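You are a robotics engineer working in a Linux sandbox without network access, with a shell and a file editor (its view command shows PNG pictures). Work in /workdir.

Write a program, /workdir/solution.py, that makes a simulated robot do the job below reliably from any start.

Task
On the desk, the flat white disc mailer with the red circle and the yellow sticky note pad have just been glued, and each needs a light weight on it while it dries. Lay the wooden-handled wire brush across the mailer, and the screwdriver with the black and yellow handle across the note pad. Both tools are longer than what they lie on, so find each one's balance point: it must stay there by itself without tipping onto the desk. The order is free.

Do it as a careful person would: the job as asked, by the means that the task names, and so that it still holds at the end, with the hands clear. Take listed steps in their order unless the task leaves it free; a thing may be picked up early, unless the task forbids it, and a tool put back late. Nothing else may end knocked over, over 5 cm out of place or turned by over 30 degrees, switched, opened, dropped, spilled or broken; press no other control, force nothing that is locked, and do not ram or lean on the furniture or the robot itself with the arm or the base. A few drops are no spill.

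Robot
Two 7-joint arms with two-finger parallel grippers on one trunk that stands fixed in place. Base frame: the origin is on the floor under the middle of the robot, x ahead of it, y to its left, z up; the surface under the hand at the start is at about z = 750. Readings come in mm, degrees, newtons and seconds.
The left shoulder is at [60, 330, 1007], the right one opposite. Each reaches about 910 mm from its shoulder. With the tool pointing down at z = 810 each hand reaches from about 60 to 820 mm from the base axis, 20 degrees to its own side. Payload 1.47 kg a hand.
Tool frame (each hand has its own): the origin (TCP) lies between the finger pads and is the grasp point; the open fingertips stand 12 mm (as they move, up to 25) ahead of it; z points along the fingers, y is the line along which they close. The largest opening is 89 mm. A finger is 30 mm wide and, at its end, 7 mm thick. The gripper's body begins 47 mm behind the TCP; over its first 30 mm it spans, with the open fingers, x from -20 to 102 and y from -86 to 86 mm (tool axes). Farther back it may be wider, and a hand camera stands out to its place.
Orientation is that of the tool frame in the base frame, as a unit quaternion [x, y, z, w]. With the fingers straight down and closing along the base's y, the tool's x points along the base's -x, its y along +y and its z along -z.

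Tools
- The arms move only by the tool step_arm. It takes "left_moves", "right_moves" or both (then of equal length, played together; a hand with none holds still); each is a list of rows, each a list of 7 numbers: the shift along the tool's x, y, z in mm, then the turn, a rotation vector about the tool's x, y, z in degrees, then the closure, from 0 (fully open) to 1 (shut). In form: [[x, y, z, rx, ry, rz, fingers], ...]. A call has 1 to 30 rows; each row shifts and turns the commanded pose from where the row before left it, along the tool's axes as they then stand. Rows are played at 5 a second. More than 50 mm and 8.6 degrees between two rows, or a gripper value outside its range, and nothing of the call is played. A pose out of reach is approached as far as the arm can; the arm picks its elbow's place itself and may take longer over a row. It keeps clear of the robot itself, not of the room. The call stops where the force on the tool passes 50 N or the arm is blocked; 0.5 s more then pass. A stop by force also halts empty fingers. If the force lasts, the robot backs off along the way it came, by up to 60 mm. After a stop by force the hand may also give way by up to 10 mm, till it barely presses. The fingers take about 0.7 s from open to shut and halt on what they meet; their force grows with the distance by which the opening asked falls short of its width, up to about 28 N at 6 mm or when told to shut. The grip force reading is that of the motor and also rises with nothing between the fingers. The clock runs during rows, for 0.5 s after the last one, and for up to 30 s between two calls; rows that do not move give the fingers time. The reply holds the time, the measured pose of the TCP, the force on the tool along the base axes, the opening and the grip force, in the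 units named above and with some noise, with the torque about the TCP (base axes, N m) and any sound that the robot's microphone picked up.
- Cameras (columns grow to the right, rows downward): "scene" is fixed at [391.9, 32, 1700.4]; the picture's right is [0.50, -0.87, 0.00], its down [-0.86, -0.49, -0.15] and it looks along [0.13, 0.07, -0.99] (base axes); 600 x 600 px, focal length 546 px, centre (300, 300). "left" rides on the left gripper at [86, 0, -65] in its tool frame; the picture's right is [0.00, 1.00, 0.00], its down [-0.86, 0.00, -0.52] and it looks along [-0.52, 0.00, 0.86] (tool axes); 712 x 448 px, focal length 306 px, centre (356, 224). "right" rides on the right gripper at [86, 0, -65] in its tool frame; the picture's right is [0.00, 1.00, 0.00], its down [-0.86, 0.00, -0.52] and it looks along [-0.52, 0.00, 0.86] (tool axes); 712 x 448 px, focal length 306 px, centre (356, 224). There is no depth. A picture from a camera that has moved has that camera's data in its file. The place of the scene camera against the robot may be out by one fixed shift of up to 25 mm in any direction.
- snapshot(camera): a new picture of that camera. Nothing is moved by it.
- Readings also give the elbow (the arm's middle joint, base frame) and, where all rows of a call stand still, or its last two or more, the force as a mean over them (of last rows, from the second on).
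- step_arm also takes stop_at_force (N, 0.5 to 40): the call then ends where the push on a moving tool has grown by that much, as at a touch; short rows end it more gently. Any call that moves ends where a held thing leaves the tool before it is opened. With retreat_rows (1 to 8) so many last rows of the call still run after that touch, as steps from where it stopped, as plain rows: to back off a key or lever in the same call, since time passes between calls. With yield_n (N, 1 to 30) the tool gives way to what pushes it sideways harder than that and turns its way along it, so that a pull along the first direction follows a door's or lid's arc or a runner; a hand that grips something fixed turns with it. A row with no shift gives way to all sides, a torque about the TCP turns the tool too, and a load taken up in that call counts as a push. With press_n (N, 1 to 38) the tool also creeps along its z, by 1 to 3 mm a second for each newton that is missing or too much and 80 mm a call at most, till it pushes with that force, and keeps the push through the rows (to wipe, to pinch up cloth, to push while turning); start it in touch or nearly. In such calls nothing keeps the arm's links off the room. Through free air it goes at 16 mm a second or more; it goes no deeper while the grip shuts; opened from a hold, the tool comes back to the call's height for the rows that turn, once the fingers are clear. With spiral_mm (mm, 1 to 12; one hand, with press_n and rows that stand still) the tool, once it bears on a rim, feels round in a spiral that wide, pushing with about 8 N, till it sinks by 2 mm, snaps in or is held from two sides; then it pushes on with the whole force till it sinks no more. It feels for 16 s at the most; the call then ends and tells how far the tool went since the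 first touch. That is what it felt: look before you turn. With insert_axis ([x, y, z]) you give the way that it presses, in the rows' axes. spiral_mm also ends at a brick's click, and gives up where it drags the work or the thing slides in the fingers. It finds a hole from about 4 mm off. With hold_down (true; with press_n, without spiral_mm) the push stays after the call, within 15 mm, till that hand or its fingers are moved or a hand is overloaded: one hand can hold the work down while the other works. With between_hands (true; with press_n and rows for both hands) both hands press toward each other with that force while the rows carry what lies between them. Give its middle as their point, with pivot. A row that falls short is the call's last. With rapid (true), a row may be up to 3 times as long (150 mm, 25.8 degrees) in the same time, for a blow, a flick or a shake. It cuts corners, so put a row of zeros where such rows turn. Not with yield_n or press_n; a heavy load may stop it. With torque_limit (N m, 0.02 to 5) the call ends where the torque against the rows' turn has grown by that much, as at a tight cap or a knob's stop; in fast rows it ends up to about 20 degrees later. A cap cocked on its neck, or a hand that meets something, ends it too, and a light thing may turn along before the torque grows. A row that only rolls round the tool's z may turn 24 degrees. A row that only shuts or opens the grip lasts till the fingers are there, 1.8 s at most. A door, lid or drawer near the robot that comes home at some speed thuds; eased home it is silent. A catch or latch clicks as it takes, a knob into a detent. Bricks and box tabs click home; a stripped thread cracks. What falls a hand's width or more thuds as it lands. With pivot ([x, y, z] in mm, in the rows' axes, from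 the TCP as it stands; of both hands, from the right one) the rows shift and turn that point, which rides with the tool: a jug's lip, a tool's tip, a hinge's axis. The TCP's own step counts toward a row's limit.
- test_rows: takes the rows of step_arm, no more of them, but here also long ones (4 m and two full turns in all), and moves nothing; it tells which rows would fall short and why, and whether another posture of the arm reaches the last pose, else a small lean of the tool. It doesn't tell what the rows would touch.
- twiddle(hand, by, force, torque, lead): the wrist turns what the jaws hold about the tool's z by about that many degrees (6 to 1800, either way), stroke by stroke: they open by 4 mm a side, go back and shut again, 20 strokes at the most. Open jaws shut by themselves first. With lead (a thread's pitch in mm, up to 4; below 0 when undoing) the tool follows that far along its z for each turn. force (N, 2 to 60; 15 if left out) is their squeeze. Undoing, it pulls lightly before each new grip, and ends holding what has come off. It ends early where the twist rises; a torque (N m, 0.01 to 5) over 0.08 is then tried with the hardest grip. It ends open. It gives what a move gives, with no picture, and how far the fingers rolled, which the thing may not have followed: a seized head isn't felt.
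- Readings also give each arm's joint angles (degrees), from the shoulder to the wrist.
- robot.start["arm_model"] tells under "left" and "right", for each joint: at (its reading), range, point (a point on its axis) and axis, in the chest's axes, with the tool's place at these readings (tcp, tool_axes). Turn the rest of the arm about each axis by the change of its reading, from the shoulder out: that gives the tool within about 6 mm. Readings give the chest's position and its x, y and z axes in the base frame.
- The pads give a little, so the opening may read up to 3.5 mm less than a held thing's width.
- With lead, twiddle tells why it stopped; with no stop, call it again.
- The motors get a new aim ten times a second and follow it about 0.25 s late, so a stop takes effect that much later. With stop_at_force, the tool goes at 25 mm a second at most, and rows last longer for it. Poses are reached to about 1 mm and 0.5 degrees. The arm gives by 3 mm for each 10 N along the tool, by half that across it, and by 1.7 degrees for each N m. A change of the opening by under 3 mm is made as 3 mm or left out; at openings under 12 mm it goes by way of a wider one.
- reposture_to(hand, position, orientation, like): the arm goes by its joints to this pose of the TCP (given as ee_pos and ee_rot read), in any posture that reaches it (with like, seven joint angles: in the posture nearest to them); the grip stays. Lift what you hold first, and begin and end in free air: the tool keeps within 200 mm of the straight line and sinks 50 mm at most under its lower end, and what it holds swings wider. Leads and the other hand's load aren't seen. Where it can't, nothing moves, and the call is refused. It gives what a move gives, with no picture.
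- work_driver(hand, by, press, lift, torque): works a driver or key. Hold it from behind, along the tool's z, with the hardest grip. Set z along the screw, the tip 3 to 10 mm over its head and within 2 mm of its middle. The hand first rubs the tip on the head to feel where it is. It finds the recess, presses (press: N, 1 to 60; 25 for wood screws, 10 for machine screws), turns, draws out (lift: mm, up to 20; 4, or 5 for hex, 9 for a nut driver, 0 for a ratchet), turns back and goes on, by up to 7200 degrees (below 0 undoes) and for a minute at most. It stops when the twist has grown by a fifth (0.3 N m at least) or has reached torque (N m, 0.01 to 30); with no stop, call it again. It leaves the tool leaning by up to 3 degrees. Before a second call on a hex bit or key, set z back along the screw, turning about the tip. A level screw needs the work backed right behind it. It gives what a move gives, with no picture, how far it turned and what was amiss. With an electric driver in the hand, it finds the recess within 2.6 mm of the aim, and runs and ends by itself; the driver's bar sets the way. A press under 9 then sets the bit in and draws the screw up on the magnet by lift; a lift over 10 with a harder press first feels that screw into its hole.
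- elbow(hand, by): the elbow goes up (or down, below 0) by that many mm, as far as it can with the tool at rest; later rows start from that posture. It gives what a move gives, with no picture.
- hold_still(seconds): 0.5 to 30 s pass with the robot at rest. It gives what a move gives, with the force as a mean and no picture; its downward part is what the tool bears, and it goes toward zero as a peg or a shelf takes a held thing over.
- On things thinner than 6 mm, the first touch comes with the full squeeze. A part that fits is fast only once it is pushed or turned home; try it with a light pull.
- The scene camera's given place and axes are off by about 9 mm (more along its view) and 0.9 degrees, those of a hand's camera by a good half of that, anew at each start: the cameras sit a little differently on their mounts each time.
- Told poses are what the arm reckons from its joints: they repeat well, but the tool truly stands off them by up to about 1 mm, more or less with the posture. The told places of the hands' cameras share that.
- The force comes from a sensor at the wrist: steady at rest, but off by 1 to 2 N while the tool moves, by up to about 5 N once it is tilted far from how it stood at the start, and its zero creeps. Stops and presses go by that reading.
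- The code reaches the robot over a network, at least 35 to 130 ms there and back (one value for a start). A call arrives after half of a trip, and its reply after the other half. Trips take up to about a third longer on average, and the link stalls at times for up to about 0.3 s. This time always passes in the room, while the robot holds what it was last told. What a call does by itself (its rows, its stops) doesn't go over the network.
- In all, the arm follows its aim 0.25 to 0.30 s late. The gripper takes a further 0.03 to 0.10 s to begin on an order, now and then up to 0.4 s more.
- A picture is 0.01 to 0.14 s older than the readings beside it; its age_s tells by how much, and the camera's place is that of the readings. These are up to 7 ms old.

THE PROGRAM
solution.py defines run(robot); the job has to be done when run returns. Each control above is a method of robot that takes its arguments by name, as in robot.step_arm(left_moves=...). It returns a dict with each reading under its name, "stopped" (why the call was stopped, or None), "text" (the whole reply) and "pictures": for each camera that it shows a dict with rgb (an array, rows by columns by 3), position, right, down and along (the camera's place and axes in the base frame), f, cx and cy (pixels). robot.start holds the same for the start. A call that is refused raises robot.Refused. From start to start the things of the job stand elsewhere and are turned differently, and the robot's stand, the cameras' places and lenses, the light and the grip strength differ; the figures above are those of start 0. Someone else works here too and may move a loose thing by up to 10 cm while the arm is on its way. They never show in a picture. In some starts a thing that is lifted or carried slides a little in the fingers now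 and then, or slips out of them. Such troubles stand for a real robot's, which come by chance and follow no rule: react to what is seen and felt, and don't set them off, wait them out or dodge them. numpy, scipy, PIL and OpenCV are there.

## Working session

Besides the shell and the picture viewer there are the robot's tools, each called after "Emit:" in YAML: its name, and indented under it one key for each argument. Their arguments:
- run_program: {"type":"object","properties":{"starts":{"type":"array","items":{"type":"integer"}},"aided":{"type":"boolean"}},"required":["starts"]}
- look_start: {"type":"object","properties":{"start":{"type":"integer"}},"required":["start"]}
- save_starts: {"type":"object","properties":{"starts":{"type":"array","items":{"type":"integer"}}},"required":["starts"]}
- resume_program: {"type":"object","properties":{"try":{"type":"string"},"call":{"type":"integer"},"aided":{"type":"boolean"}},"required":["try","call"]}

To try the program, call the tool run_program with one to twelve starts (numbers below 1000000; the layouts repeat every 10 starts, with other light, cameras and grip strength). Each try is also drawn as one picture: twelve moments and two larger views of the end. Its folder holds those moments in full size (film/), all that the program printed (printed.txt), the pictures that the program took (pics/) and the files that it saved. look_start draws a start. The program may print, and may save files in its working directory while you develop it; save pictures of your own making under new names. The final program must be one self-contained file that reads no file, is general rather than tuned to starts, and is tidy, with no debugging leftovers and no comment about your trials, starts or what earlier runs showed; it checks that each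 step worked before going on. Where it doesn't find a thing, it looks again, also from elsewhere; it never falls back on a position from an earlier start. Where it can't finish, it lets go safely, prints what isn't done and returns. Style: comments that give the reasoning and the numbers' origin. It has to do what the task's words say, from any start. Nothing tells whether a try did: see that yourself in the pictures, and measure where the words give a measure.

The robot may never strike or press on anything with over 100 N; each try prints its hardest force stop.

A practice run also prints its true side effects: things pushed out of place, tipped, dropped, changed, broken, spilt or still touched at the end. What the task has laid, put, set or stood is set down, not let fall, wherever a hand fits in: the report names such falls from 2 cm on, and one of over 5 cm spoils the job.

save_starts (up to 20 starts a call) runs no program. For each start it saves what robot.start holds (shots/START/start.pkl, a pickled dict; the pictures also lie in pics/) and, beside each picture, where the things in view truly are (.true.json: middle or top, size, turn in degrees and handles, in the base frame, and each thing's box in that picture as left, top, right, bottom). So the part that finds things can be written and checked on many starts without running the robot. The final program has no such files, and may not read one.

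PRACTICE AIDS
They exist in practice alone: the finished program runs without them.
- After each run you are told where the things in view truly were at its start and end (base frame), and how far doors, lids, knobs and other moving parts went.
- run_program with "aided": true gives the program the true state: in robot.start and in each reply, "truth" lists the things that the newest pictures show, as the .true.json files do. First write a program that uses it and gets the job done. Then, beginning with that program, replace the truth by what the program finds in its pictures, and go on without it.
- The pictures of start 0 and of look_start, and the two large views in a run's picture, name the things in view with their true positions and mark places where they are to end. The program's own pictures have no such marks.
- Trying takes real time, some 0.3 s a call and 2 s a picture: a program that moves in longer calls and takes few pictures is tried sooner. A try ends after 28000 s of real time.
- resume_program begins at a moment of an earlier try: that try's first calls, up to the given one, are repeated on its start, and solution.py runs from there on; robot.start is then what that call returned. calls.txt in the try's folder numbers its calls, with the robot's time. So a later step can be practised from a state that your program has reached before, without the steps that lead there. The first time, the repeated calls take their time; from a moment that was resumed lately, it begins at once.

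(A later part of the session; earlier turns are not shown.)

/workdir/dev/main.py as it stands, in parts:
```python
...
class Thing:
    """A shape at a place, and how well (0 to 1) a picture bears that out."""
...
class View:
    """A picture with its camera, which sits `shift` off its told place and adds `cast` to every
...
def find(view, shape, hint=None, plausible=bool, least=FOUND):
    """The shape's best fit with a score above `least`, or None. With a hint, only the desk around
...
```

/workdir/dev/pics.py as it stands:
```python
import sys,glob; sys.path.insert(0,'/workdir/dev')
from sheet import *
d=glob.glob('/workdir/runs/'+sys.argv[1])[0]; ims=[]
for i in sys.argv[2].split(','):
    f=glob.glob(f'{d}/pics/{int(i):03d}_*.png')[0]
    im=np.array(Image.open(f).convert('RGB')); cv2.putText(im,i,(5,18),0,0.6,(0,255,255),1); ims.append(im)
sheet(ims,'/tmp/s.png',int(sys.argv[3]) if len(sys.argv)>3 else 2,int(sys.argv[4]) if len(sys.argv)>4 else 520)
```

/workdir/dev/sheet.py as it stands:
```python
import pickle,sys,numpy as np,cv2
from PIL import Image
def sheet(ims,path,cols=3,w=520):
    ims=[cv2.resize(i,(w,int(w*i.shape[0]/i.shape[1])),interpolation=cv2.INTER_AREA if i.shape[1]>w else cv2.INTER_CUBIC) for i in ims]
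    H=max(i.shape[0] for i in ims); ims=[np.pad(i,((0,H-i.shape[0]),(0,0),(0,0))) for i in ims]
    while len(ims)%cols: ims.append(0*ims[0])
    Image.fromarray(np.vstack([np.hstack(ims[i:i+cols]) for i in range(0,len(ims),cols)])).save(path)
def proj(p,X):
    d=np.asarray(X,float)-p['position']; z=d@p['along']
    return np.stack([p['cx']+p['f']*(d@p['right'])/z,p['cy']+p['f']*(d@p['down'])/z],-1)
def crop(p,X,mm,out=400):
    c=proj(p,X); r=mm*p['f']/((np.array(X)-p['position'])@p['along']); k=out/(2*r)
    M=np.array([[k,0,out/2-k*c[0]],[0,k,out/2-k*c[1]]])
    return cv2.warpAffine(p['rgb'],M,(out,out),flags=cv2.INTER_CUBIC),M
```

View /tmp/e.png

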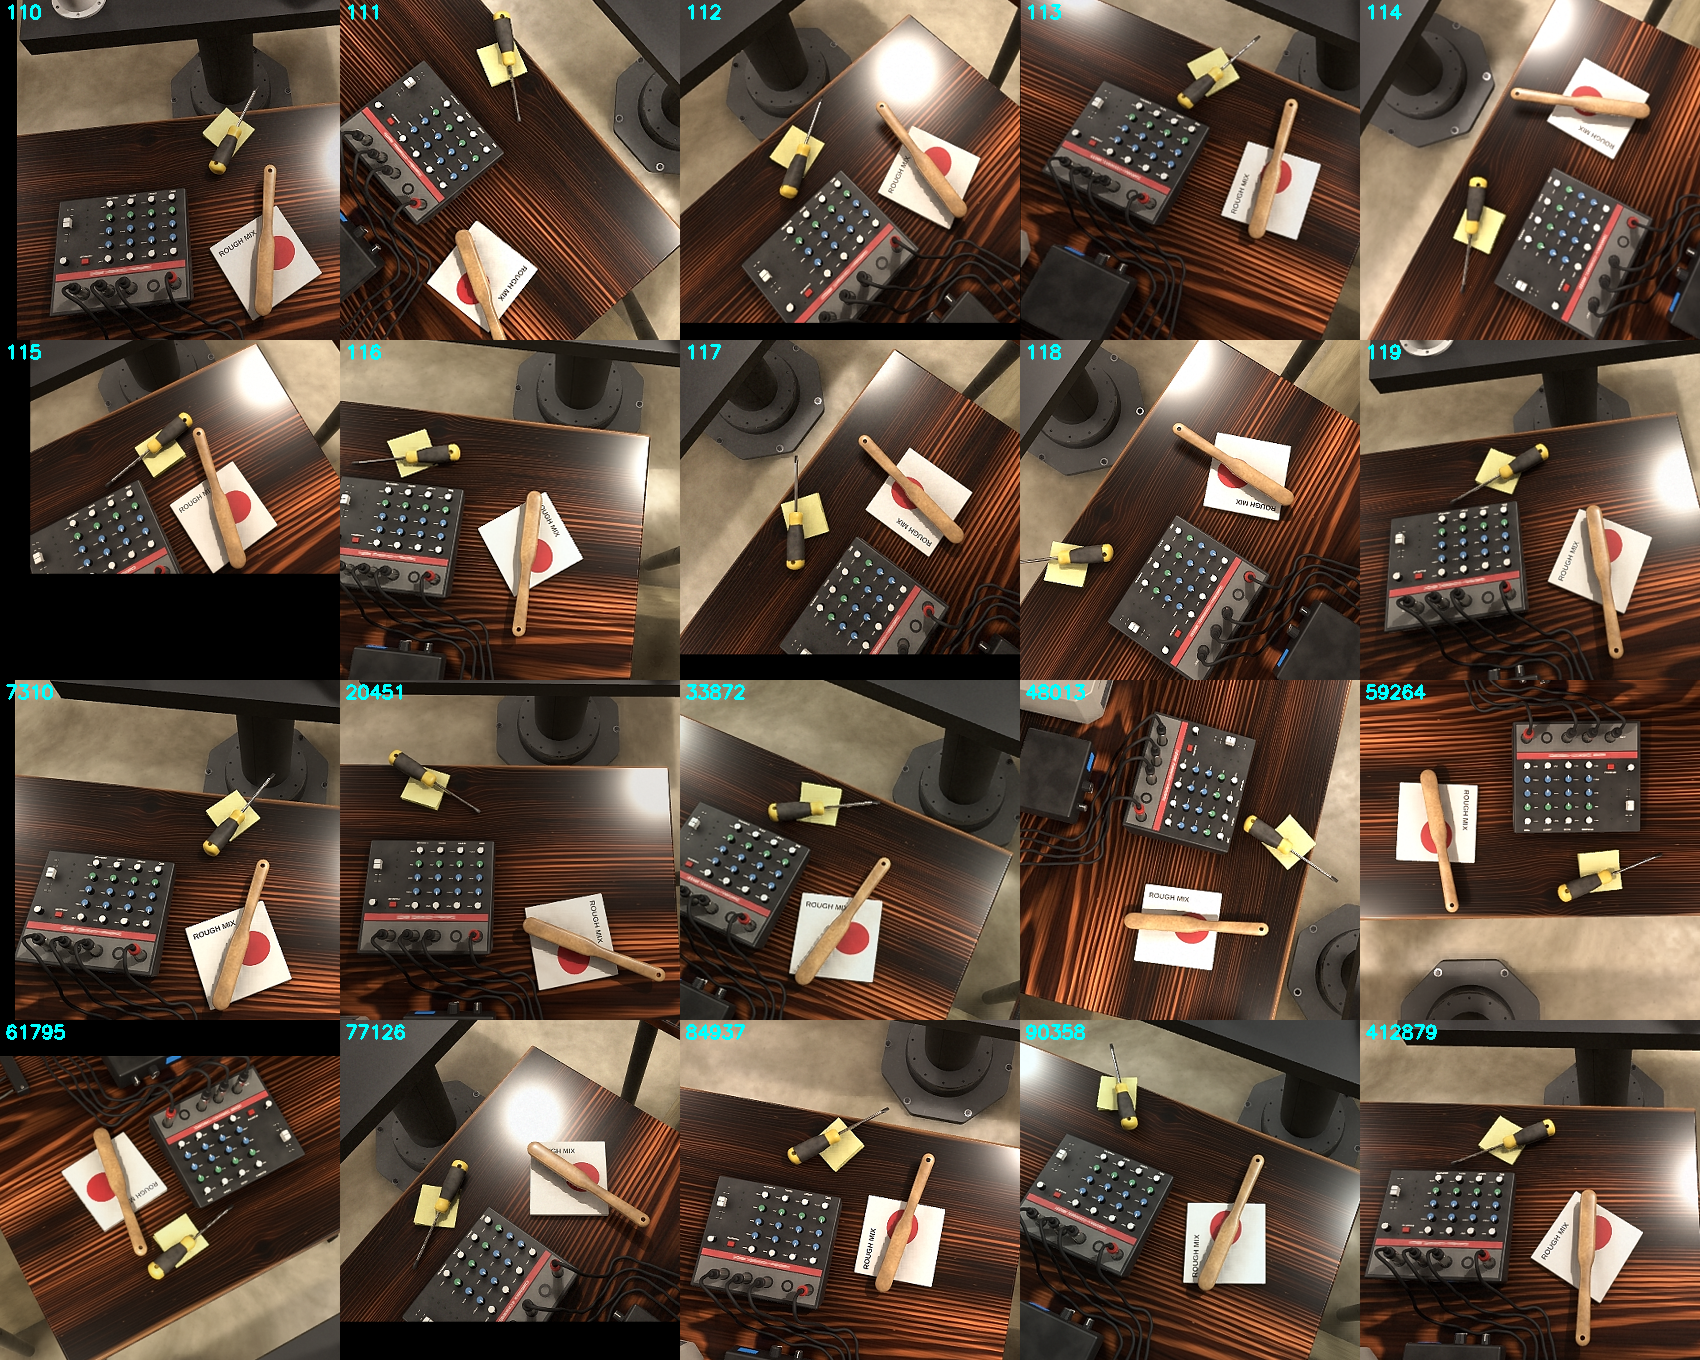

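```bash
cd /workdir && python3 dev/pics.py 031_start77126 8,16,93,142 4 400; head -22 runs/031_start77126/calls.txt | tr '\n' ';'; python3 - <<'E'
import sys; sys.path.insert(0,'/workdir/dev')
from sheet import *
d='/workdir/runs/031_start77126/pics/'
ims=[]
for n in ['000_scene','008_scene','016_scene','093_scene']:
    im=np.array(Image.open(d+n+'.png').convert('RGB')); cv2.putText(im,n,(5,22),0,0.8,(0,255,255),2); ims.append(im)
sheet(ims,'/tmp/s.png',4,400)
E
```

```text
1 1.5 s step_arm;2 4.3 s reposture_to;3 4.5 s snapshot;4 6.0 s step_arm;5 9.2 s reposture_to;6 9.3 s snapshot;7 9.8 s snapshot;8 13.3 s reposture_to;9 15.8 s step_arm;10 15.9 s snapshot;11 19.0 s step_arm;12 21.6 s reposture_to;13 21.7 s snapshot;14 28.7 s reposture_to;15 31.2 s step_arm;16 31.3 s snapshot;17 33.9 s step_arm;18 34.0 s snapshot;19 37.2 s step_arm;20 41.5 s step_arm;21 41.6 s snapshot;22 49.3 s step_arm;
```

View /tmp/s.png

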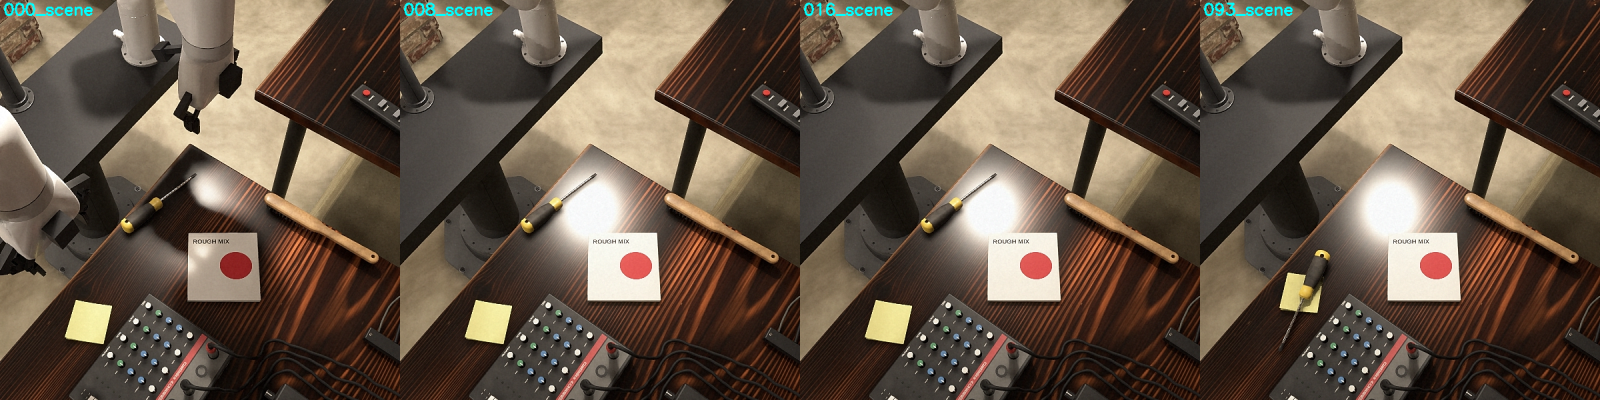

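```bash
cd /workdir && cat > dev/track.py <<'E'
import sys,glob,json,numpy as np; sys.path.insert(0,'/workdir/dev')
from PIL import Image
import main as m
d=glob.glob('/workdir/runs/'+sys.argv[1])[0]; shape=getattr(m,sys.argv[2]); lo,hi=map(int,sys.argv[3].split('-'))
hint=m.Thing(shape,np.array([*map(float,sys.argv[4].split(',')[:2]),750.]),float(sys.argv[4].split(',')[2]))
for f in sorted(glob.glob(d+'/pics/*.png')):
    n=int(f.split('/')[-1][:3])
    if not lo<=n<=hi: continue
    p=json.load(open(f[:-4]+'.json')); p['rgb']=np.array(Image.open(f).convert('RGB'))
    t=m.find(m.View(p),shape,hint)
    print(f.split('/')[-1],'cam',np.round(p['position']), t and (np.round(t.position[:2]),round(t.yaw),round(t.score,2)))
E
python3 dev/track.py 031_start77126 PAD 16-62 436,-290,-60; python3 dev/pics.py 031_start77126 20,23,27,31 4 420
```

```text
016_scene.png cam [ 762. -334. 1708.] (array([ 457., -301.]), -62, 0.76)
020_right.png cam [ 499. -318. 1060.] (array([ 446., -325.]), -62, 0.75)
023_right.png cam [ 565. -316.  900.] (array([ 432., -264.]), -59, 0.26)
027_right.png cam [ 364. -129. 1061.] (array([ 419., -252.]), -59, 0.65)
031_right.png cam [403.  25. 894.] None
036_right.png cam [404.  22. 844.] None
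038_right.png cam [404.  22. 866.] None
041_right.png cam [405.  23. 866.] None
043_right.png cam [461. -18. 865.] None
046_right.png cam [468. -30. 866.] None
048_right.png cam [471. -44. 866.] (array([ 428., -252.]), -58, 0.25)
050_right.png cam [474. -58. 866.] None
053_right.png cam [474. -73. 866.] None
055_right.png cam [470. -86. 866.] None
058_right.png cam [ 437. -133.  866.] None
060_right.png cam [ 426. -139.  865.] None
062_right.png cam [ 412. -145.  866.] None
```

View /tmp/s.png

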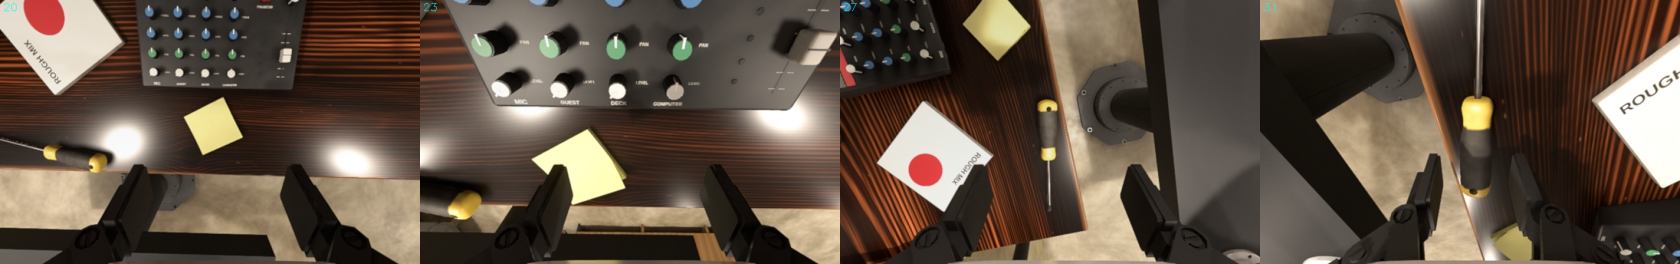

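```bash
cd /workdir && python3 - <<'E'
import sys,glob; sys.path.insert(0,'/workdir/dev')
from sheet import *
ims=[]
for r,ids in (('48013',(37,45,66,73)),('59264',(47,55,76,83))):
    for i in ids:
        f=glob.glob(f'/workdir/runs/031_start{r}/pics/{i:03d}_*.png')[0]
        im=np.array(Image.open(f).convert('RGB')); cv2.putText(im,f'{r} {i}',(5,28),0,1,(0,255,255),2); ims.append(im)
sheet(ims,'/tmp/s.png',4,380)
E
cat runs/031_start48013/printed.txt | cut -c1-200; cmp solution.py runs/031_start48013/solution.py && echo "solution is the tried one"; grep -nE "open\(|pickle|truth|import os|sleep|imwrite|\.save" solution.py; python3 -m pyflakes solution.py 2>&1 | head
```

```text
Setback: the left hand did not arrive (stopped in row 7 (left hand): the held thing left the tool; the commanded pose is now the measured one).
Setback: the left hand did not arrive (stopped in row 7 (left hand): the held thing left the tool; the commanded pose is now the measured one).
Done: the screwdriver across the note pad.
Done: the wire brush across the disc mailer.
solution is the tried one
1037:        def in_the_open(stop):
1041:                 if after is None or not in_the_open(after)]
1053:                    or watch.sag > (6 if in_the_open(stop) else 30)):
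python3.13: No module named pyflakes
```

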